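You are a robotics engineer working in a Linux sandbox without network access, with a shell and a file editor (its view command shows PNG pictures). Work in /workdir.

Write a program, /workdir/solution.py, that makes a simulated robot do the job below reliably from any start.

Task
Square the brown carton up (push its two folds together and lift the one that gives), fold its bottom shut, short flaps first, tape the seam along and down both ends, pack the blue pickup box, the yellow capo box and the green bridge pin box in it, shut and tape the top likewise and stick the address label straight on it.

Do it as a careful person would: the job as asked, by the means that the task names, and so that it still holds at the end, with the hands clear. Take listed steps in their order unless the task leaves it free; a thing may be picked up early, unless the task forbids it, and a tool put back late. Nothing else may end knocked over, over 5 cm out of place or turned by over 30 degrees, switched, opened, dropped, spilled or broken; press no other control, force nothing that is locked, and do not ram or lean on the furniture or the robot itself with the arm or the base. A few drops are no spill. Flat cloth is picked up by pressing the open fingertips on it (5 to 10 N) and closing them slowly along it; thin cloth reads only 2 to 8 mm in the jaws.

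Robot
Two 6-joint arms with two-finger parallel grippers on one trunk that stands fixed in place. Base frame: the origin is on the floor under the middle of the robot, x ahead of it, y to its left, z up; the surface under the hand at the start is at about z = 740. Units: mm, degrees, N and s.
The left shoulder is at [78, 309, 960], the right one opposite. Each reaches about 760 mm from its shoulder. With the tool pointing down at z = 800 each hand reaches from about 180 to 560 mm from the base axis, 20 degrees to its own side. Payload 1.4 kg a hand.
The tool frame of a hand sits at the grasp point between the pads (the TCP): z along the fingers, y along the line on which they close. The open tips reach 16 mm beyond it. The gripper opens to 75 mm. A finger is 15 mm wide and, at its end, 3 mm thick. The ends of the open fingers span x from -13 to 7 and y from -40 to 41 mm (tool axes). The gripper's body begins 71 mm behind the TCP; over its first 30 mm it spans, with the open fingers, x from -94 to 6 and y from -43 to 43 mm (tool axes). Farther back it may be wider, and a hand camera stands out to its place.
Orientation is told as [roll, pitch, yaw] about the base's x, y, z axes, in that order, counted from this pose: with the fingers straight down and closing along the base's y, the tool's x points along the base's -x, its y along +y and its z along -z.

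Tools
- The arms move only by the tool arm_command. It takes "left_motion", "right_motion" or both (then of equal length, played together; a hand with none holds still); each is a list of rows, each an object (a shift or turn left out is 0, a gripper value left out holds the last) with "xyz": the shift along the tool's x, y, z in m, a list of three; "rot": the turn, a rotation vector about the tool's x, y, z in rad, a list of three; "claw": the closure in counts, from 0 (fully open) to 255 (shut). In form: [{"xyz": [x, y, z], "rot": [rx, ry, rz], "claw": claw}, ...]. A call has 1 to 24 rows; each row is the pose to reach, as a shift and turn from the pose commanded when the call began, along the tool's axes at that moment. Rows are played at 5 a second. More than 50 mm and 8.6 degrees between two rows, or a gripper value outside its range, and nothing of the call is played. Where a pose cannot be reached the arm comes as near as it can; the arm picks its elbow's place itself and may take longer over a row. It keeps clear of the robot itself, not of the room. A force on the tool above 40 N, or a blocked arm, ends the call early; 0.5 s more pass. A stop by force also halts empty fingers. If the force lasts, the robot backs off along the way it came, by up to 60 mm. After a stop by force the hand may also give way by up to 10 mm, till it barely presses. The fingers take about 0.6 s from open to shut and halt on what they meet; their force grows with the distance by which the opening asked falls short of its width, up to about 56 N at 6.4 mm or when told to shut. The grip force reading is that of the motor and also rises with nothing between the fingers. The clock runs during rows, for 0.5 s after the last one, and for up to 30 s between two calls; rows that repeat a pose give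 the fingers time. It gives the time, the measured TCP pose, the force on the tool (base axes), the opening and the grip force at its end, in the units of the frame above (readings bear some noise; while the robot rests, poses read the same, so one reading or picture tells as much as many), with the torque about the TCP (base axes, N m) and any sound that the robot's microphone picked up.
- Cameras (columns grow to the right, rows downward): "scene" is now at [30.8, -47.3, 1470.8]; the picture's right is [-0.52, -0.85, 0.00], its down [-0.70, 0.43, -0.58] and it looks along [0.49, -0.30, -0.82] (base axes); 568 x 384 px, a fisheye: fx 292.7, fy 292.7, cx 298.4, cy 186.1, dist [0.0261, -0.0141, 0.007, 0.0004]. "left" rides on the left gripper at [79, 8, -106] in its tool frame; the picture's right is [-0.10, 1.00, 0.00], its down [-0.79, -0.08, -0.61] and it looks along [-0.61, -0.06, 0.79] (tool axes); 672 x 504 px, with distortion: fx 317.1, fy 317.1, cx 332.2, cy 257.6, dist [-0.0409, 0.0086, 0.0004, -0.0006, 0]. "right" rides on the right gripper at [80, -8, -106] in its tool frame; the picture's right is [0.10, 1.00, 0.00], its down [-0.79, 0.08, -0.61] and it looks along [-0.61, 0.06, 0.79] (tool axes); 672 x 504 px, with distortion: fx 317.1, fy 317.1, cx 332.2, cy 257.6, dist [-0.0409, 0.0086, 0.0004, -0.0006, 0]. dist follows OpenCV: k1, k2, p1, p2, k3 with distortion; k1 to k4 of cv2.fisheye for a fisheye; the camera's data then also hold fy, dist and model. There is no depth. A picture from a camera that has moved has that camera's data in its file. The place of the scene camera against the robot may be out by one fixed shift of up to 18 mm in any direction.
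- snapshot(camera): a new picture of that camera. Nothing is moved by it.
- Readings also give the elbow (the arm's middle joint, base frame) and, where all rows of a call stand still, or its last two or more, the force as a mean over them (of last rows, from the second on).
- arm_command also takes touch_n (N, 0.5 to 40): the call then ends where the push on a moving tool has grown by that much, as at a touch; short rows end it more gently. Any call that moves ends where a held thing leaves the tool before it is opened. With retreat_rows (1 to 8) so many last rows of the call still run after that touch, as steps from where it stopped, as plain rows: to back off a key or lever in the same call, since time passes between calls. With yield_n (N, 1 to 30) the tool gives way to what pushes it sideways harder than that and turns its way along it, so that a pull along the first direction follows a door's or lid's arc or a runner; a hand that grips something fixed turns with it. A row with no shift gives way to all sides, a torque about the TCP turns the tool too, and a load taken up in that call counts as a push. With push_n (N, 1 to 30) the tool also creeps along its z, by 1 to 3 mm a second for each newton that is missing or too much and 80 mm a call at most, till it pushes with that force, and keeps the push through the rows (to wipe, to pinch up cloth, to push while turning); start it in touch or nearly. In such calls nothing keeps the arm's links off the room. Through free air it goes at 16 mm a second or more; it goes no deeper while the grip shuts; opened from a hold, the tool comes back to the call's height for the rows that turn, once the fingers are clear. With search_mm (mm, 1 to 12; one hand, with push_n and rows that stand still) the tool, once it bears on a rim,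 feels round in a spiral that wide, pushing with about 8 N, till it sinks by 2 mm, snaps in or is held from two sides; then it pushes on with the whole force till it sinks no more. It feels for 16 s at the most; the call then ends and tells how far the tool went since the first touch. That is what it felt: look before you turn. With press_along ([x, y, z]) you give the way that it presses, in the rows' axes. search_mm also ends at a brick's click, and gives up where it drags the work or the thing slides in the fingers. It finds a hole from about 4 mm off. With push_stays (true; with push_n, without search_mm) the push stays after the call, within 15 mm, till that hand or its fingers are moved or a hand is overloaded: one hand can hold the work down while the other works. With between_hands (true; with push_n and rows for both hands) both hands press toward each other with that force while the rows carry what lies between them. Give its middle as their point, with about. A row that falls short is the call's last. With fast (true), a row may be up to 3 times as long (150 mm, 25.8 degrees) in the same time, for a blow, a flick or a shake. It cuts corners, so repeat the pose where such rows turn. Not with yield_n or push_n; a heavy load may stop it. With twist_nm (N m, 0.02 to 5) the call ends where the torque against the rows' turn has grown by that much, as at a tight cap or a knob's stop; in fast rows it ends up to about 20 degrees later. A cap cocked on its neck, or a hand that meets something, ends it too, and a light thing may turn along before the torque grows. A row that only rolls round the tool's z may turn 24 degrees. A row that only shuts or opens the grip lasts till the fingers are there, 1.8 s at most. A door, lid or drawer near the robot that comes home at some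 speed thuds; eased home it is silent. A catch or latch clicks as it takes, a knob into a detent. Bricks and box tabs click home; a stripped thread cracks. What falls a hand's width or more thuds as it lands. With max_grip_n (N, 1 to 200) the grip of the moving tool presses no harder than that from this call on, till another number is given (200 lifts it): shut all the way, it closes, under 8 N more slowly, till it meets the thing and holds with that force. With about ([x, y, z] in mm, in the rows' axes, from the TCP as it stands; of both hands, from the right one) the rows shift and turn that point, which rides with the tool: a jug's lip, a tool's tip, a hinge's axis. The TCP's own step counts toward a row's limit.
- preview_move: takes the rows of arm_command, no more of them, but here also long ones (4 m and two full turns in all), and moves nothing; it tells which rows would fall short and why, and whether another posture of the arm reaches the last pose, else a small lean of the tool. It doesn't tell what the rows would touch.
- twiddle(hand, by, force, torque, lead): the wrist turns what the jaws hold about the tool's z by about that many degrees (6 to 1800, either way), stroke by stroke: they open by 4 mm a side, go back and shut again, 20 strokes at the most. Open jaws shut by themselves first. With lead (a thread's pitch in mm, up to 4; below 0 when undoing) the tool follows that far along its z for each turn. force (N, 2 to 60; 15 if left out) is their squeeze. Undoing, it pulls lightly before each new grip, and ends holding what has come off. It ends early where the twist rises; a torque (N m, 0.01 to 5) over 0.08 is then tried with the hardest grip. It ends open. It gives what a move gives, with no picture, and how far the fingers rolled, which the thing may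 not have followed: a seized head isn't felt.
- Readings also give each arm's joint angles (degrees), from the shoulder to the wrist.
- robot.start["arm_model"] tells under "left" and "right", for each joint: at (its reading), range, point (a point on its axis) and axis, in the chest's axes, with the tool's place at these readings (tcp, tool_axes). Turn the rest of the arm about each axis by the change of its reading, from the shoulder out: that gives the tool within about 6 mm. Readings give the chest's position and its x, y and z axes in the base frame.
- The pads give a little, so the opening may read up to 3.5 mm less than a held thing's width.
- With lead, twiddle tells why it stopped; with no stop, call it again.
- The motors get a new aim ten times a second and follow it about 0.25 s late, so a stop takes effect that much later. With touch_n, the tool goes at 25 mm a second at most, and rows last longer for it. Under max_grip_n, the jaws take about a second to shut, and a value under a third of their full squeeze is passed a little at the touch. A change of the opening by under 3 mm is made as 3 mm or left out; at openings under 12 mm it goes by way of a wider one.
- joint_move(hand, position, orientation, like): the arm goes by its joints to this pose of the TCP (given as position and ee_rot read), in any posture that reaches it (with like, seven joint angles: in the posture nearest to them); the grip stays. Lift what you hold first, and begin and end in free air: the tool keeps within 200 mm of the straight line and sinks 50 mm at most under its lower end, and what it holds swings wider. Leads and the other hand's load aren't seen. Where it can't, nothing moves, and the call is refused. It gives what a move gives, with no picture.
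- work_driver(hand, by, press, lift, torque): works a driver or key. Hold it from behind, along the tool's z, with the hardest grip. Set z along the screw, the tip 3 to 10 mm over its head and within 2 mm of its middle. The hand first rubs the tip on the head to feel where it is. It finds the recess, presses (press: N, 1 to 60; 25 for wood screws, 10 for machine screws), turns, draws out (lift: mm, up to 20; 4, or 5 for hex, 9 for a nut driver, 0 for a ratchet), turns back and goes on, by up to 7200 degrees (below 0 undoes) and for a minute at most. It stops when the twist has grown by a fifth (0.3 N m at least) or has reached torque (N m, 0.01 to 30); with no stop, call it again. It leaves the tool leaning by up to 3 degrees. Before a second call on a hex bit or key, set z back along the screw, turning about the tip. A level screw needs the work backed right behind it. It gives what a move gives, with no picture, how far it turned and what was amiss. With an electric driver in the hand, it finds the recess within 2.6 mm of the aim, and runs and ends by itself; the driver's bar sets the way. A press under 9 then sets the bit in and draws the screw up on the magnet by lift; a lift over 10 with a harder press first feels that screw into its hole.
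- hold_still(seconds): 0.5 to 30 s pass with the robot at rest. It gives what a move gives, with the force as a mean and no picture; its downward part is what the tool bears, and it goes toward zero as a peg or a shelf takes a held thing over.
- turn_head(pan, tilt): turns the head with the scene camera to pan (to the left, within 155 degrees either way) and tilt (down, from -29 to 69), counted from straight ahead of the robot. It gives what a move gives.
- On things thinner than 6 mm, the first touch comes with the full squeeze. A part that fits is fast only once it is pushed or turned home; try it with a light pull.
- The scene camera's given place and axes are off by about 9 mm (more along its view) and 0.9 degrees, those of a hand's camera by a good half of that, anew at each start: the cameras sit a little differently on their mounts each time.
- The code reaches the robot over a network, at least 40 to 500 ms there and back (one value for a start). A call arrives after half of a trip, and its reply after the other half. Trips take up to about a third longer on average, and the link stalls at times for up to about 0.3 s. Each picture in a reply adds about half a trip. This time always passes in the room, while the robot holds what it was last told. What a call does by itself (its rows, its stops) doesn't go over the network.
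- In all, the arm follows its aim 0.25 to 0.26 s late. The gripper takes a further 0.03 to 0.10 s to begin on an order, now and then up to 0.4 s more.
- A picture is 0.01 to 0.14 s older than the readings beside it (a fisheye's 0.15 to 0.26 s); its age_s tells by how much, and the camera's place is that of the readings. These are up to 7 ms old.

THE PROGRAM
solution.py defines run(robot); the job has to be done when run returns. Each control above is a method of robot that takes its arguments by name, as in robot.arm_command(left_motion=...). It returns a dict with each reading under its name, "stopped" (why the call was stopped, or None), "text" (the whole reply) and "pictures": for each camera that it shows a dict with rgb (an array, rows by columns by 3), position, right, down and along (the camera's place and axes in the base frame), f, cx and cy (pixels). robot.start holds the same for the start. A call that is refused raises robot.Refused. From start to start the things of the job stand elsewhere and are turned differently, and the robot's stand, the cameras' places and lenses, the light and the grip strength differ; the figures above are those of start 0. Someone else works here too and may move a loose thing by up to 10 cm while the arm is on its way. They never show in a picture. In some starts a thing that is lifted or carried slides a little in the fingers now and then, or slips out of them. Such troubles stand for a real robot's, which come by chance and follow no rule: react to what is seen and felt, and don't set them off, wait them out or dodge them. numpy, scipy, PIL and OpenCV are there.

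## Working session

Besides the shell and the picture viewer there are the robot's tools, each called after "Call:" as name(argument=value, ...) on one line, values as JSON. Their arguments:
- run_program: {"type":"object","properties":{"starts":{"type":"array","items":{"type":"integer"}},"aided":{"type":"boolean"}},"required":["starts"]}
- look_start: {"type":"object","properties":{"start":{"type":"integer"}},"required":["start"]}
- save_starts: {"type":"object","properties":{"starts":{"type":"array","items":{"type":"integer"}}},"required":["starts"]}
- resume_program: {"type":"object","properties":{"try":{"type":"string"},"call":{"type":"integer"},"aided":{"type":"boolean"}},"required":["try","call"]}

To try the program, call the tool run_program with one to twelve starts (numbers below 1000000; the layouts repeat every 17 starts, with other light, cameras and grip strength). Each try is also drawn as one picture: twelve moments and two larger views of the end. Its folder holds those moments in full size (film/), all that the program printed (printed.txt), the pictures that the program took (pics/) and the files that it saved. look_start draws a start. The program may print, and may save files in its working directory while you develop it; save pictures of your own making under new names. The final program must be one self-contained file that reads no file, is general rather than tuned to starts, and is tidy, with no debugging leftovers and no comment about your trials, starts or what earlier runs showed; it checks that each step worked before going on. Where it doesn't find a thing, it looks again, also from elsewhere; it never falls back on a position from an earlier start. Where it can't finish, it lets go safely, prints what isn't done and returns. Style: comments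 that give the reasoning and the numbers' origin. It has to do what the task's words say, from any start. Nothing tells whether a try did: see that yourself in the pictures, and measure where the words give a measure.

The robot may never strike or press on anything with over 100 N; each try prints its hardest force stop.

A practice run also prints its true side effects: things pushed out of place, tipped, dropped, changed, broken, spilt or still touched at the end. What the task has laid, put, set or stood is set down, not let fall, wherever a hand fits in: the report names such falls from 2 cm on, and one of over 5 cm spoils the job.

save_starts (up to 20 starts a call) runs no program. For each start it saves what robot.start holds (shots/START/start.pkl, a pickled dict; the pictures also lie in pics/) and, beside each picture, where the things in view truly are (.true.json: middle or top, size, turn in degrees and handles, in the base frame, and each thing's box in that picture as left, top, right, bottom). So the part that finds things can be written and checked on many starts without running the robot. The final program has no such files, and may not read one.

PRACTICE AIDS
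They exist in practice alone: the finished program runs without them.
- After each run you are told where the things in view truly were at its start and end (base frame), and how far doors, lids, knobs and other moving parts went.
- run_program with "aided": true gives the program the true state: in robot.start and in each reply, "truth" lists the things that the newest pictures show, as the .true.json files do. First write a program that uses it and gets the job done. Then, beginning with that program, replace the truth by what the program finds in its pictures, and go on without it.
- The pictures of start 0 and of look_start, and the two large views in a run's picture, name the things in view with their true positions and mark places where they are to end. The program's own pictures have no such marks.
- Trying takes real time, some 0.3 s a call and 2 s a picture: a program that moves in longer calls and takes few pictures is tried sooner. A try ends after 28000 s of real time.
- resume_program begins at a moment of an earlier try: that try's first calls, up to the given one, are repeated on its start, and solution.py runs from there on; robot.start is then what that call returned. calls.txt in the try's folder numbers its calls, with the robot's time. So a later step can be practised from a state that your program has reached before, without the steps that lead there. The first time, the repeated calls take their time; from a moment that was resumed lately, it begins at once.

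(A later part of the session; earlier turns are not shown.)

```bash
cd /workdir; wc -l src/*.py dev/*.py; cat src/a_core.py
```

```text
  313 src/a_core.py
  213 src/b_view.py
  135 src/c_plan.py
   52 src/d_carton.py
  114 src/e_job.py
    7 dev/b.py
   11 dev/crop.py
   70 dev/devlib.py
   21 dev/kin.py
  196 dev/lib0.py
  199 dev/lib1.py
    7 dev/mk.py
   13 dev/mont.py
   12 dev/off.py
 1363 total
import itertools
import pickle  #dev

import cv2
import numpy as np
from scipy.optimize import least_squares
from scipy.spatial.transform import Rotation

X, Y, Z = np.eye(3)
NONE = np.zeros(3)
TABLE = 740.0


class Trouble(Exception):
    """A step did not come off, and going on would do harm."""


# ---------------------------------------------------------------- geometry

def unit(v):
    return np.asarray(v, float) / np.linalg.norm(v)


def cosd(a):
    return np.cos(np.radians(a))


def sind(a):
    return np.sin(np.radians(a))


def atan2d(y, x):
    return np.degrees(np.arctan2(y, x))


def wrap(a, period=360):
    return (a + period / 2) % period - period / 2


def rot_x(a):
    c, s = cosd(a), sind(a)
    return np.array([[1, 0, 0], [0, c, -s], [0, s, c]])


def rot_y(a):
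    c, s = cosd(a), sind(a)
    return np.array([[c, 0, s], [0, 1, 0], [-s, 0, c]])


def rot_z(a):
    c, s = cosd(a), sind(a)
    return np.array([[c, -s, 0], [s, c, 0], [0, 0, 1]])


def turn(vector):
    """The rotation about a vector by its length in degrees."""
    return cv2.Rodrigues(np.radians(np.asarray(vector, float)))[0]


def turn_of(R):
    return np.degrees(Rotation.from_matrix(R).as_rotvec())


def rpy(roll, pitch, yaw):
    """Tool axes for the robot's roll, pitch and yaw (all 0: fingers down)."""
    return rot_z(yaw) @ rot_y(pitch) @ rot_x(roll) @ np.diag([-1.0, 1.0, -1.0])


def axes(z, x):
    """Axes with this z, and with x as near the given one as can be."""
    z = unit(z)
    x = unit(x - z * (z @ x))
    return np.column_stack([x, np.cross(z, x), z])


def cross_matrix(v):
    return np.cross(np.eye(3), v[..., None, :])


# -------------------------------------------------------------------- arms

# Lengths in mm, from robot.start["arm_model"] and matched to the pose readings.
UPPER_ARM, FOREARM, WRIST_LINK = 264.0, np.array([245.0, 0, 60]), 74.0
WRIST_TO_TCP = np.array([44.0, 0, 166.3])           # in tool axes
TOOL_IN_WRIST = np.array([[0, 0, 1.0], [0, 1, 0], [-1, 0, 0]])
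JOINT_LOW = np.array([-148, -88, 2, -88, 2, -118.0])
JOINT_HIGH = np.array([173, 118, 175, 88, 178, 118.0])
# The joints are springs (N m/rad: torque read over lag) with dry friction, which leaves
# each of them short of its aim by this many degrees.
JOINT_SPRING = np.array([80, 80, 80, 10, 10, 10.0])
JOINT_STICK = np.array([0.2, 0.62, 0.56, 0.42, 0.48, 0.36])
TIP = 16.0          # the fingertips reach so far beyond the TCP
OPEN = 75.0


class Pose:
    """A place of the tool, with what it is to exert there: a force (N) and a moment (N m)."""

    def __init__(self, p, R, force=NONE, moment=NONE):
        self.p, self.R = np.array(p, float), R
        self.force, self.moment = np.array(force, float), np.array(moment, float)

    def shifted(self, by):
        return Pose(self.p + by, self.R, self.force, self.moment)

    def pushing(self, force, at=None):
        """The same place with one more force, which acts at the given point."""
        lever = NONE if at is None else (at - self.p) / 1000
        return Pose(self.p, self.R, self.force + force, self.moment + np.cross(lever, force))

    def toward(self, other, t):
        R = self.R @ turn(t * turn_of(self.R.T @ other.R))
        return Pose(self.p + t * (other.p - self.p), R, self.force + t * (other.force - self.force),
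                    self.moment + t * (other.moment - self.moment))

    def apart(self, other):
        return np.linalg.norm(other.p - self.p), np.linalg.norm(turn_of(self.R.T @ other.R))


def tip_at(point, R):
    return Pose(point - TIP * R[:, 2], R)


class Arm:
    """One arm: its geometry, its errors as calibrated, and what it was last told."""

    def __init__(self, name):
        self.name, self.side = name, 1 if name == "right" else -1
        self.base = np.array([60.0, -300 * self.side, 960])
        self.offset, self.shift = np.zeros(6), np.zeros(3)      # true = read + these
        self.camera = None                  # the hand camera's place and axes in the tool frame
        self.q = self.width = None          # joints and opening as read
        self.told = None                    # the commanded pose, from which the rows count
        self.goal = None                    # where the tool is meant to be, truly
        self.heading, self.trim = np.zeros(6), np.zeros(6)

    def chain(self, q):
        """Points on the six joint axes, the axes, and the tool's pose, for ideal joints."""
        R = rot_z(self.side * q[0])
        points, along = [self.base, self.base + 20 * R[:, 0]], [self.side * Z, R[:, 1]]
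        for angle, link in ((q[1], UPPER_ARM * Z), (q[2] - 90, FOREARM), (q[3], WRIST_LINK * X)):
            R = R @ rot_y(angle)
            points.append(points[-1] + R @ link)
            along.append(R[:, 1])
        along[-1] = -self.side * R[:, 2]
        R = R @ rot_z(-self.side * (q[4] - 90))
        points.append(points[-1])
        along.append(self.side * R[:, 0])
        R = R @ rot_x(self.side * q[5]) @ TOOL_IN_WRIST
        return np.array(points), np.array(along), Pose(points[-1] + R @ WRIST_TO_TCP, R)

    def solve(self, p, R):
        """Ideal joints for a pose, elbow up; far outside the limits where it is out of reach."""
        wrist = p - R @ WRIST_TO_TCP - self.base
        yaw = atan2d(wrist[1], wrist[0])
        M = rot_z(-yaw) @ R @ TOOL_IN_WRIST.T
        swing, dip = np.degrees(np.arcsin(np.clip(M[1, 0], -1, 1))), atan2d(-M[2, 0], M[0, 0])
        M = rot_z(-swing) @ rot_y(-dip) @ M
        out = np.hypot(wrist[0], wrist[1]) - 20 - WRIST_LINK * cosd(dip)
        up = wrist[2] + WRIST_LINK * sind(dip)
        span = np.hypot(out, up)
        cosine = (UPPER_ARM ** 2 + span ** 2 - FOREARM @ FOREARM) / (2 * UPPER_ARM * span)
        if abs(cosine) > 1:
            return JOINT_HIGH + 30 + 100 * (abs(cosine) - 1)
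        shoulder = 90 - atan2d(up, out) - np.degrees(np.arccos(cosine))
        forearm = atan2d(FOREARM[2], FOREARM[0]) - atan2d(up - UPPER_ARM * cosd(shoulder),
                                                          out - UPPER_ARM * sind(shoulder))
        return np.array([self.side * yaw, shoulder, forearm - shoulder + 90, dip - forearm,
                         90 - self.side * swing, self.side * atan2d(M[2, 1], M[1, 1])])

    def pose_at(self, q):
        """The tool's true pose where the joints read q."""
        return self.chain(q + self.offset)[2].shifted(self.shift)

    def joints_for(self, pose):
        """What the joints read when the tool is truly at this pose."""
        return self.solve(pose.p - self.shift, pose.R) - self.offset

    @property
    def pose(self):
        return self.pose_at(self.q)

    def jacobian(self, q):
        points, along, tool = self.chain(q)
        return np.hstack([np.cross(along, (tool.p - points) / 1000), along]).T

    def wind_up(self, pose, q):
        """How far the joints must be told beyond q for their springs to exert the pose's load."""
        if not (pose.force.any() or pose.moment.any()):
            return np.zeros(6)
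        return np.degrees(self.jacobian(q).T @ np.r_[pose.force, pose.moment] / JOINT_SPRING)

    def room(self, pose):
        """Degrees left to the nearest joint limit, at the pose and at the command for it."""
        q = self.joints_for(pose)
        both = np.array([q, q + self.wind_up(pose, q)])
        return min((both - JOINT_LOW).min(), (JOINT_HIGH - both).min())

    def command_for(self, pose):
        """The pose to command so that the tool comes to this one, with its load and friction."""
        q = self.joints_for(pose)
        step = q - self.joints_for(self.goal)
        self.heading = np.clip(self.heading + step / 0.15, -1, 1)
        self.goal = pose
        q = q + self.wind_up(pose, q) + JOINT_STICK * self.heading + self.trim
        return self.chain(np.clip(q, JOINT_LOW + 0.3, JOINT_HIGH - 0.3))[2]

    def line(self, poses, speed, spin=35.0):
        """Rows from the present goal straight through the poses, at so many mm and degrees a second."""
        rows, last = [], self.goal
        for pose in poses:
            mm, degrees = last.apart(pose)
            newtons = np.linalg.norm(pose.force - last.force)
            n = int(np.ceil(max(5 * mm / speed, 5 * degrees / spin, newtons / 2.5, 1e-6)))
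            rows += [last.toward(pose, (i + 1) / n) for i in range(n)]
            last = pose
        return rows

    def swing(self, first, last, step=38.0, angle=7.0):
        """Rows from one pose to another with all joints turning evenly."""
        a, b = self.joints_for(first), self.joints_for(last)
        probe = [self.pose_at(a + (b - a) * t) for t in np.linspace(0, 1, 9)]
        gaps = np.array([p.apart(q) for p, q in zip(probe, probe[1:])]).max(0)
        n = int(np.ceil(8 * max(gaps[0] / step, gaps[1] / angle, 1e-6)))
        rows = []
        for t in np.arange(1, n + 1) / n:
            at, load = self.pose_at(a + (b - a) * t), first.toward(last, t)
            rows.append(Pose(at.p, at.R, load.force, load.moment))
        return rows


def claw(width):
    return int(np.clip(round(255 * (1 - width / OPEN)), 0, 255))


class Body:
    """The robot, moved in true poses."""

    def __init__(self, robot):
        self.robot = robot
        self.left, self.right = self.arms = Arm("left"), Arm("right")
        self.head = (NONE, np.eye(3))       # the scene camera's error, in its own axes
        self.take(robot.start)
        self.start_afresh()

    def take(self, reply):
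        self.reply = reply
        for arm in self.arms:
            read = Pose(reply[arm.name + "_position"], rpy(*reply[arm.name + "_ee_rot"]))
            arm.q, arm.width = arm.solve(read.p, read.R), reply[arm.name + "_grip_width"]

    def start_afresh(self):
        """At the start and after any stop, both arms count their rows from where they are read."""
        for arm in self.arms:
            arm.told, arm.goal = arm.chain(arm.q)[2], arm.pose
            arm.heading, arm.trim = np.zeros(6), np.zeros(6)

    def play(self, paths, widths=None, **options):
        """Plays a list of poses for each arm, together. Tells whether they ran to their end."""
        count = max(len(path) for path in paths.values())
        for arm, path in paths.items():
            if min(arm.room(pose) for pose in path) < -2:
                raise Trouble(f"the {arm.name} arm cannot reach")
        last, rows = {arm: arm.told for arm in paths}, []
        for i in range(count):
            row = {arm: arm.command_for(path[min(i, len(path) - 1)]) for arm, path in paths.items()}
            gaps = np.array([last[arm].apart(row[arm]) for arm in paths]).max(0)
            n = int(max(gaps[0] / 48, gaps[1] / 8.3)) + 1       # a row may be 50 mm and 8.6 degrees
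            rows += [{arm: last[arm].toward(row[arm], (k + 1) / n) for arm in paths} for k in range(n)]
            last = row
        for first in range(0, len(rows), 24):
            motions = {}
            for arm in paths:
                poses, old = [row[arm] for row in rows[first:first + 24]], arm.told
                grip = {"claw": claw(widths[arm])} if widths and arm in widths else {}
                motions[arm.name + "_motion"] = [
                    {"xyz": (old.R.T @ (pose.p - old.p) / 1000).tolist(),
                     "rot": np.radians(turn_of(old.R.T @ pose.R)).tolist(), **grip} for pose in poses]
                arm.told = poses[-1]
            self.take(self.robot.arm_command(**motions, **options))
            DEV.moved(self, paths)  #dev
            if self.reply["stopped"]:
                self.start_afresh()
                return False
        return True

    def move(self, goals, speed=150.0, spin=35.0, widths=None, **options):
        """Moves arms in straight lines, each to a pose or through a list of them."""
        paths = {arm: arm.line(goal if isinstance(goal, list) else [goal], speed, spin)
                 for arm, goal in goals.items()}
        return self.play(paths, widths, **options)

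    def settle(self, *arms, within=1.2):
        """Takes out what the joints still lack of their goals; for tools that touch nothing."""
        for _ in range(4):
            off = [arm for arm in arms if max(np.array(arm.pose.apart(arm.goal)) * [1, 2]) > within]
            if not off:
                break
            for arm in off:
                error = arm.joints_for(arm.goal) - arm.q
                worth = abs(error) > 0.08
                # A joint that overshot has to cross its whole friction band first.
                arm.trim += worth * error * np.where(error * arm.heading > 0, 1.0, 0.4)
                arm.heading = np.where(worth, np.sign(error), arm.heading)
            self.play({arm: [arm.goal] * 2 for arm in off})

    def grip(self, widths, **options):
        self.play({arm: [arm.goal] * 4 for arm in widths}, widths, **options)

    def look(self, camera):
        picture = self.robot.snapshot(camera=camera)
        DEV.looked(self, camera, picture)  #dev
        return View(picture["pictures"][camera], self, camera)
```

```bash
cd /workdir; cat src/c_plan.py src/d_carton.py src/e_job.py; cat dev/b.py dev/devlib.py dev/off.py
```

```text
# ------------------------------------------------------ keeping clear of things

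class Block:
    """A box-shaped piece of the room."""

    def __init__(self, centre, R, size):
        self.p, self.R, self.half = np.array(centre, float), R, np.array(size, float) / 2

    def at(self, x=0.0, y=0.0, z=0.0):
        return self.p + self.R @ [x, y, z]


ROOM = [Block([600, 0, TABLE - 200], np.eye(3), [2000, 3000, 400]),     # the table's plane
        Block([20, 0, 875], np.eye(3), [170, 700, 70]),                 # the beam that bears the arms
        Block([0, 0, 1000], np.eye(3), [150, 170, 1000])]               # the trunk and the head's mast


def hand_shape(width):
    """Balls (x, y, z, radius) in the tool frame that stand for the fingers, palm, motor and camera."""
    balls = []
    for side in (1, -1):
        end, root = finger_points(width, side).reshape(2, 4, 3)
        for t in (0, 0.15, 0.33, 0.55, 0.78, 1):
            corners = end + t * (root - end)
            balls += [[*p, 0] for p in corners]
            if t > 0.3:
                balls += [[*(corners[0] + corners[2]) / 2, 0], [*(corners[1] + corners[3]) / 2, 0]]
    balls += [[x, y, -82, 14] for x in (-82, -44, -6) for y in (-33, 0, 33)]
    balls += [[-44, 0, z, 36] for z in (-115, -140)] + [[25, 0, -112, 16], [52, 0, -116, 16], [84, 0, -116, 24]]
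    return np.array(balls, float)


class Shape:
    """An arm with its hand at one opening and what it carries (balls in the tool frame)."""

    def __init__(self, arm, width, load=None):
        self.arm, self.balls = arm, hand_shape(width)
        # The fingertips may touch; farther back, more room is wanted, up to 12 mm.
        self.want = np.clip(0.2 * (TIP - self.balls[:, 2]) - 3, -3, 12)
        if load is not None:
            self.balls, self.want = np.vstack([self.balls, load]), np.r_[self.want, np.zeros(len(load))]
        self.want = np.r_[self.want, [12] * 6]

    def spheres(self, pose):
        joints = self.arm.chain(self.arm.joints_for(pose))[0] + self.arm.shift
        elbow, wrist = joints[2], joints[3]
        limb = [joints[4], wrist] + [wrist + t * (elbow - wrist) for t in (0.25, 0.5, 0.75, 1)]
        return (np.vstack([pose.p + self.balls[:, :3] @ pose.R.T, limb]),
                np.r_[self.balls[:, 3], 40, 42, 36, 36, 42, 48])


class Obstacles:
    """Blocks, and the other arm, to keep clear of."""

    def __init__(self, blocks, other=None):
        blocks = ROOM + list(blocks)
        self.p, self.R, self.half = (np.array([getattr(b, k) for b in blocks]) for k in ("p", "R", "half"))
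        self.other = other and other[0].spheres(other[1])

    def spare(self, shape, pose):
        """Millimetres of room beyond what is wanted, where it is least."""
        points, radii = shape.spheres(pose)
        out = abs((points - self.p[:, None]) @ self.R) - self.half[:, None]
        gap = (np.linalg.norm(np.maximum(out, 0), axis=2) + np.minimum(out.max(2), 0)).min(0)
        if self.other:
            between = np.linalg.norm(points[:, None] - self.other[0], axis=2) - self.other[1]
            gap = np.minimum(gap, between.min(1) - 12)
        return (gap - radii - shape.want).min()


def ease(shape, stations, at_least=-np.inf):
    """How well an arm does at (pose, obstacles) stations: below 0 it can't, and 1 is ample."""
    worst = min(1.0, min(shape.arm.room(pose) for pose, _ in stations) / 12)
    for pose, obstacles in stations:
        if worst <= at_least:
            break
        # Since the fingertips touch, 3 mm to spare is the most that a working pose can have.
        worst = min(worst, obstacles.spare(shape, pose) / 6 + 0.6)
    return worst


def best_of(options, what):
    """Of (cost, shape, stations, answer) options, the answer whose ease less its cost is greatest."""
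    score, best, its_ease = -np.inf, None, -np.inf
    for cost, shape, stations, answer in sorted(options, key=lambda option: option[0]):
        if 1 - cost <= score:
            break
        found = ease(shape, stations, score + cost)
        if found - cost > score:
            score, best, its_ease = found - cost, answer, found
    DEV.note('choose', what, round(its_ease, 2), round(score, 2))  #dev
    if its_ease < -0.5:
        raise Trouble(f"no way to {what}")
    return best


def route(shape, obstacles, first, last):
    """Rows for a free way between two poses: the shortest clear one over up to two stops."""
    arm, chance = shape.arm, np.random.default_rng(0)
    a, b = arm.joints_for(first), arm.joints_for(last)
    ends = [min(obstacles.spare(shape, pose), 14) - 1 for pose in (first, last)]

    def stop(end, t, wide):
        """A posture near one end, or on the way, and higher up."""
        pose = arm.pose_at(a + t * (b - a)) if end is None else end
        lift = chance.uniform(0, 1.5) * Z - chance.uniform(0, 1) * pose.R[:, 2] + chance.normal(0, 0.3, 3)
        q = arm.joints_for(pose.shifted(wide * lift))
        if (q > JOINT_HIGH + 25).all():
            q = arm.joints_for(pose) + chance.normal(0, 12, 6) - [0, 15, 0, 15, 0, 0]
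        return np.clip(q + chance.normal(0, wide / 25, 6), JOINT_LOW + 8, JOINT_HIGH - 8)

    ways = [[a, b]]
    for wide in np.repeat([50, 90, 140, 200], 25):
        ways += [[a, stop(None, chance.uniform(0.2, 0.8), wide), b], [a, stop(first, 0, wide), stop(last, 1, wide), b]]
    ways.sort(key=lambda way: np.linalg.norm(np.diff(way, axis=0) * [2, 2, 2, 1, 1, 0.5], axis=1).sum())
    best = (-np.inf, None)
    for way in ways:
        poses = [first] + [Pose(at.p, at.R, last.force, last.moment) for at in map(arm.pose_at, way[1:-1])] + [last]
        rows, worst = [row for p, q in zip(poses, poses[1:]) for row in arm.swing(p, q)], 0.0
        for row in rows[len(rows) // 2:] + rows[:len(rows) // 2]:
            # Near its ends a way can't have more room than they have.
            want = min(14, *(end + 0.15 * np.linalg.norm(row.p - pose.p) for end, pose in zip(ends, (first, last))))
            worst = min(worst, obstacles.spare(shape, row) - want)
            if worst <= best[0]:
                break
        if worst > best[0]:
            best = (worst, rows)
        if worst == 0:
            break
    DEV.note('route', arm.name, round(best[0], 1), len(best[1]))  #dev
    if best[0] < -22:
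        raise Trouble(f"no free way for the {arm.name} arm")
    return best[1]


# ------------------------------------------------------------------ the carton

CARD = 3.5
LONG, WIDE, TALL = 220.0, 150.0, 101.5      # inside; the folds hinge at the inner faces
FLAP = 74.7


class Carton:
    """The carton in its own axes: x along its length to the right, y from its bottom to its top.

    Its origin is the middle of the front wall's inner face, and z points from there into it.
    square is the angle of the folds: 0 when flat, 90 when squared up.
    """
    SIDES = ("front", "right", "back", "left")

    def __init__(self, p, R, square, flaps=None):
        self.p, self.R, self.square = np.array(p, float), R, square
        self.flaps = dict(flaps or {(side, end): 0.0 for side in self.SIDES for end in (-1, 1)})

    def at(self, x=0.0, y=0.0, z=0.0):
        return self.p + self.R @ [x, y, z]

    @property
    def middle(self):
        return self.at(x=WIDE / 2 * cosd(self.square), z=WIDE / 2 * sind(self.square))

    def moved(self, middle, R):
        return Carton(middle - R @ self.R.T @ (self.middle - self.p), R, self.square, self.flaps)

    def folded(self, square):
        return Carton(self.p, self.R, square, self.flaps)

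    def wall(self, side):
        """A wall as a block: x along it, y to the top, z inward."""
        c, s = WIDE * cosd(self.square), WIDE * sind(self.square)
        x, z, angle, length = {"front": (0, 0, 0, LONG), "back": (c, s, 180, LONG),
                               "right": (c / 2 + LONG / 2, s / 2, self.square, WIDE),
                               "left": (c / 2 - LONG / 2, s / 2, self.square + 180, WIDE)}[side]
        R = self.R @ rot_y(-angle)
        return Block(self.at(x=x, z=z) - CARD / 2 * R[:, 2], R, [length, TALL, CARD])

    def flap(self, side, end, angle=None):
        """A flap (end -1: at the bottom, 1: at the top) as a block in the axes of its wall."""
        wall = self.wall(side)
        R = wall.R @ rot_x(end * (self.flaps[side, end] if angle is None else angle))
        hinge = wall.at(y=end * (TALL / 2 - (0 if side in ("front", "back") else CARD)))    # short ones lie deeper
        return Block(hinge + end * FLAP / 2 * R[:, 1], R, [2 * wall.half[0] - 2 * CARD, FLAP, CARD])

    def blocks(self):
        return [self.wall(side) for side in self.SIDES] + [self.flap(*key) for key in self.flaps]


# --------------------------------------------------------------------- the job

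def stowed(arm):
    """A pose beside the trunk, from which the arm hides nothing of the table."""
    return Pose([90, -560 * arm.side, 950], rpy(0, 0, -120 if arm.side > 0 else 85))


def leaning(toward, by, camera):
    """Tool axes with the fingers leaning from straight down, and the camera on the given side."""
    return axes(sind(by) * unit(toward) - cosd(by) * Z, np.asarray(camera, float))


class Job:
    def __init__(self, robot):
        self.body = Body(robot)
        self.left, self.right = self.body.arms
        self.carton = None
        self.things = {}        # name: blocks of what else stands on the table
        self.load = {self.left: None, self.right: None}

    def shape(self, arm, width=None):
        return Shape(arm, arm.width if width is None else width, self.load[arm])

    def around(self, carton=None, without=(), other=None):
        """The obstacles: the things, the carton (as it is, or as given) and maybe another arm."""
        blocks = [b for name, some in self.things.items() if name not in without for b in some]
        return Obstacles(blocks + (carton or self.carton).blocks(), other)

    def travel(self, goals, widths=None, exact=True):
        """Takes arms by free ways to their goals, one after the other."""
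        for arm, goal in goals.items():
            other = self.left if arm is self.right else self.right
            width = (widths or {}).get(arm, arm.width)
            arm.trim = np.zeros(6)
            rows = route(self.shape(arm, max(width, arm.width)), self.around(other=(self.shape(other), other.goal)),
                         arm.goal, goal)
            if not self.body.play({arm: rows}, widths):
                raise Trouble(f"the {arm.name} arm met something on its way")
        if exact:
            self.body.settle(*goals)

    # ---------------------------------------------------------------- squaring

    def fold_tip(self, carton, angle, y):
        """Where the right fingertips are as they lead the right fold up its arc."""
        late = np.clip((angle - 60) / 30, 0, 1)
        # At first the fold lies against the side of the fingers; later their tip bears on the wall.
        early = [LONG / 2 + WIDE * cosd(angle) + 7, y, max(1.5, WIDE * sind(angle) - 12)]
        then = [LONG / 2 + 132 * cosd(angle) + 3.5 * sind(angle) + 3, y, 132 * sind(angle) - 3.5 * cosd(angle)]
        return carton.at(*((1 - late) * np.array(early) + late * np.array(then)))

    def square_up(self):
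        body, left, right, carton = self.body, self.left, self.right, self.carton
        u, v = carton.R[:, :2].T
        near = {a: self.around(carton.folded(a)) for a in (2, 50, 104, 135)}
        # The left fingers lean toward the carton, so that only their lowest edge meets the fold: on
        # the upper layer, a push would hold the carton shut.
        options = []
        for y, roll, pitch, yaw in itertools.product((0, -25, 25, -42, 42), (32, 38), (0, 10, 20), (0, 12, -12)):
            R = carton.R @ rot_z(90 + yaw) @ rpy(-roll, -pitch, 0)
            pose = tip_at(carton.at(-LONG / 2 - 4, y, -CARD + 3), R)
            stations = [(pose.shifted(-8 * u + 30 * Z), near[2]), (pose.pushing(22 * u - 7 * Z), near[104])]
            options.append((abs(y) / 300 + pitch / 100 + abs(yaw) / 100, self.shape(left, 0), stations, (pose, y)))
        foot, y = best_of(options, "hold the left fold")
        options = []
        for pitch, yaw in itertools.product((0, 15, 28, -12), (0, 15, -15)):
            R = carton.R @ rot_z(90 + yaw) @ rpy(0, -pitch, 0)
            stations = [(tip_at(self.fold_tip(carton, a, y), R).pushing(-f * u), near[a])
                        for a, f in ((2, 22), (50, 10), (104, 6), (135, 6))]
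            options.append((abs(pitch) / 100 + abs(yaw) / 100, self.shape(right, 0), stations, R))
        R = best_of(options, "lead the right fold")

        def lead(angle, force, slope=None):
            tip = self.fold_tip(carton, angle, y)
            along = unit(carton.at(-LONG / 2, y) - tip) if slope is None else -cosd(slope) * u - sind(slope) * Z
            return tip_at(tip, R).pushing(force * along, tip)

        def hold(force):
            return foot.pushing(force * u - 7 * Z, foot.p + TIP * foot.R[:, 2])

        self.travel({left: foot.shifted(-9 * u + 30 * Z), right: lead(2, 0).shifted(10 * u + 30 * Z)}, {left: 0, right: 0})
        body.move({left: foot.shifted(-8 * u + 2 * Z), right: lead(2, 0).shifted(10 * u + Z)}, speed=30)
        body.settle(left, right)
        body.move({left: foot.shifted(-2 * Z).pushing(2 * u), right: lead(2, 2)}, speed=15)
        body.move({left: hold(9), right: lead(2, 9)})
        self.check('squeezed')  #dev
        body.move({left: hold(12), right: lead(14, 12)}, speed=25)
        self.check('lifted')  #dev
        for f in (16, 20, 24):
            body.move({left: hold(f), right: lead(14, f)})
            self.check(f'f{f}')  #dev
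        body.move({left: hold(15), right: [lead(22, 22), lead(30, 19), lead(38, 16)]}, speed=35)
        self.check('38')  #dev
        body.move({left: hold(6), right: [lead(a, f) for a, f in ((46, 13), (54, 11), (62, 9), (70, 8), (80, 7), (90, 6))]}, speed=50)
        self.check('90')  #dev
        body.move({left: hold(3), right: [lead(97, 6, 42), lead(104, 6, 52)]}, speed=30)
        self.check('104')  #dev
        body.move({left: foot.shifted(2 * Z)})
        body.move({left: foot.shifted(-70 * foot.R[:, 2] - 60 * u)}, speed=80)
        self.check('left off')  #dev
        self.carton = carton.folded(135)
        self.travel({left: Pose([200, 420, 980], rpy(0, 0, 0))}, exact=False)
        body.move({right: [lead(a, 6, s) for a, s in ((112, 58), (120, 62), (128, 66), (137, 70))]}, speed=40)
        self.check('137')  #dev
        body.move({right: lead(137, 10, 70)})
        self.check('137+')  #dev
        body.move({right: [lead(a, f, 65) for a, f in ((125, 3), (110, 2), (95, 1), (80, 0))] + [lead(80, 0).shifted(15 * u + 30 * Z)]}, speed=60)
        self.check('released')  #dev
        self.carton = carton.folded(84)

    def check(self, what):  #dev
        DEV.note(what); self.body.look('scene'); DEV.state()  #dev
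# b.py [run call] < experiment : build solution.py from src/*.py + dev hooks + the experiment on stdin
import sys,pickle,glob,base64
lib=''.join(open(f).read() for f in sorted(glob.glob('/workdir/src/*.py')))+open('/workdir/dev/devlib.py').read()
if len(sys.argv)>2:
    h=pickle.load(open(f'/workdir/runs/{sys.argv[1]}/states.pkl','rb')); n=int(sys.argv[2])
    lib=lib.replace('RESUME = None',f'RESUME = ({n}, {base64.b64encode(h[n])!r})')
open('/workdir/solution.py','w').write(lib+sys.stdin.read())


import os, time, warnings
warnings.simplefilter('ignore')
np.set_printoptions(precision=1, suppress=True, linewidth=200)
class Dev:
    """development hooks: logging, state saving for resume"""
    def __init__(s):
        s.f = open('log.txt', 'w', buffering=1) if os.path.exists('.link') else None
        s.n = 0; s.truth = {}; s.states = {}; s.pics = []; s.keep = False; s.t0 = time.time(); s.quiet = False
    def note(s, *a): print(*a, file=s.f)
    def hook(s, robot):
        dev = s
        class Proxy:
            start = robot.start; Refused = robot.Refused
            def __getattr__(p, name):
                def g(**kw):
                    dev.n += 1; r = getattr(robot, name)(**kw); dev.eat(r); return r
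                return g
        s.eat(robot.start); return Proxy()
    def eat(s, r):
        for t in r.get('truth', []): s.truth[t['name']] = dict(t, n=s.n)
    def moved(s, b, paths):
        r = b.reply
        if r['stopped']: s.note(s.n, 'STOP', r['stopped'], [l for l in r['text'].split('\n') if ':' not in l[:30] or 'short' in l][:3])
        extra = [l for l in r['text'].split('\n') if any(w in l for w in ('sound', 'heard', 'short', 'clear of'))]
        if extra: s.note(s.n, 'TEXT', extra)
        if not s.quiet:
            for a in paths: s.note(s.n, a.name[0], 'goal', a.goal.p, 'err', a.pose.p - a.goal.p, turn_of(a.pose.R @ a.goal.R.T), 'F', a.goal.force, r[a.name + '_contact_force'], 'w', a.width)
        s.save(b)
    def save(s, b):
        s.states[s.n] = pickle.dumps(dict(head=b.head, truth=s.truth, extra=getattr(s, 'extra', None), arms=[{k: (('P', v.__dict__) if isinstance(v, Pose) else v) for k, v in a.__dict__.items()} for a in b.arms]))
        pickle.dump(s.states, open('states.pkl', 'wb'))
    def restore(s, b):
        if RESUME is None: return False
        import base64
        s.n = RESUME[0]; d = pickle.loads(base64.b64decode(RESUME[1])); b.head = d['head']; s.truth = {**d['truth'], **s.truth}; s.extra = d['extra']
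        for a, v in zip(b.arms, d['arms']):
            for k, x in v.items(): setattr(a, k, Pose(**x[1]) if isinstance(x, tuple) and isinstance(x[0], str) else x)
        return True
    def looked(s, b, cam, r):
        c = r['pictures'][cam]; k = 1 if cam == 'scene' else -1
        cv2.imwrite(f'v{s.n:03d}{cam[0]}.jpg', c['rgb'][::k, ::k, ::-1], [1, 93])
        d = dict(c); d['rgb'] = cv2.imencode('.png', c['rgb'])[1]
        pickle.dump(dict(n=s.n, cam=cam, pic=d, reply={k: v for k, v in b.reply.items() if k not in ('pictures', 'truth', 'text')}, truth=r.get('truth'),
                         cal=([(a.offset, a.shift, a.camera) for a in b.arms], b.head)), open(f'p{s.n:03d}.pkl', 'wb'))
    def state(s):
        o = []
        for n, t in s.truth.items():
            if t['n'] < s.n - 2: continue
            if n == 'brown carton': o.insert(0, f"C{t['centre']} y{t['yaw']} t{t['tilt']}")
            elif n.startswith('brown carton') and 'now' in t: o.append(''.join(w[0] for w in n.split()[2:]).upper() + f"={t['now']:.0f}")
        s.note('   ', s.n, ' '.join(o[:1] + sorted(o[1:])))
RESUME = None
DEV = Dev()
CAL11 = dict(left=([-0.15, 0.24, 0.18, 1.57, -0.64, -1.6], [3.6, -3.4, 0]), right=([0.29, -0.44, 0.44, 2.22, 1.09, -1.27], [8.06, -1.5, 0]))
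def true_things(job):
    T = DEV.truth
    for n in ('blue pickup box', 'yellow capo box', 'green bridge pin box', 'label feeder', 'red tape gun'):
        if n in T: job.things[n] = [Block(T[n]['centre'], rot_z(T[n]['yaw']), T[n]['size'])]
def dev_job(robot):
    job = Job(DEV.hook(robot)); b = job.body
    if not DEV.restore(b):
        for a in b.arms: a.offset, a.shift = map(np.array, CAL11[a.name])
        b.start_afresh()
        b.take(b.robot.turn_head(pan=-15, tilt=55))
        b.play({a: a.swing(a.goal, stowed(a)) for a in b.arms}); b.look('scene')
        DEV.truth.update({'red tape gun': dict(centre=[420, -524, 769], size=[307, 125, 58], yaw=2, n=0), 'label feeder': dict(centre=[610, 99, 777], size=[120, 118, 75], yaw=-85, n=0)})
    true_things(job); job.things['leaflet'] = [Block([675, -206, 873], rot_z(-86) @ rot_x(-20), [380, 10, 280])]
    return job
# offline helper: from off import *  (library + loaders of saved pictures)
import glob,sys
exec(''.join(open(f).read() for f in sorted(glob.glob('/workdir/src/*.py')))+open('/workdir/dev/devlib.py').read())
class Fake:
    def __init__(s,reply): s.start=reply
def recs(run): return [pickle.load(open(f,'rb')) for f in sorted(glob.glob(f'/workdir/runs/{run}/p[0-9]*.pkl'))]
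def view_of(d,b=None,cal=False):
    b=b or Body(Fake(d['reply'])); b.take(d['reply'])
    if cal:
        for a,c in zip(b.arms,d['cal'][0]): a.offset,a.shift,a.camera=c
        b.head=d['cal'][1]
    p=dict(d['pic']); p['rgb']=cv2.imdecode(p['rgb'],1); return View(p,b,d['cam'])
```

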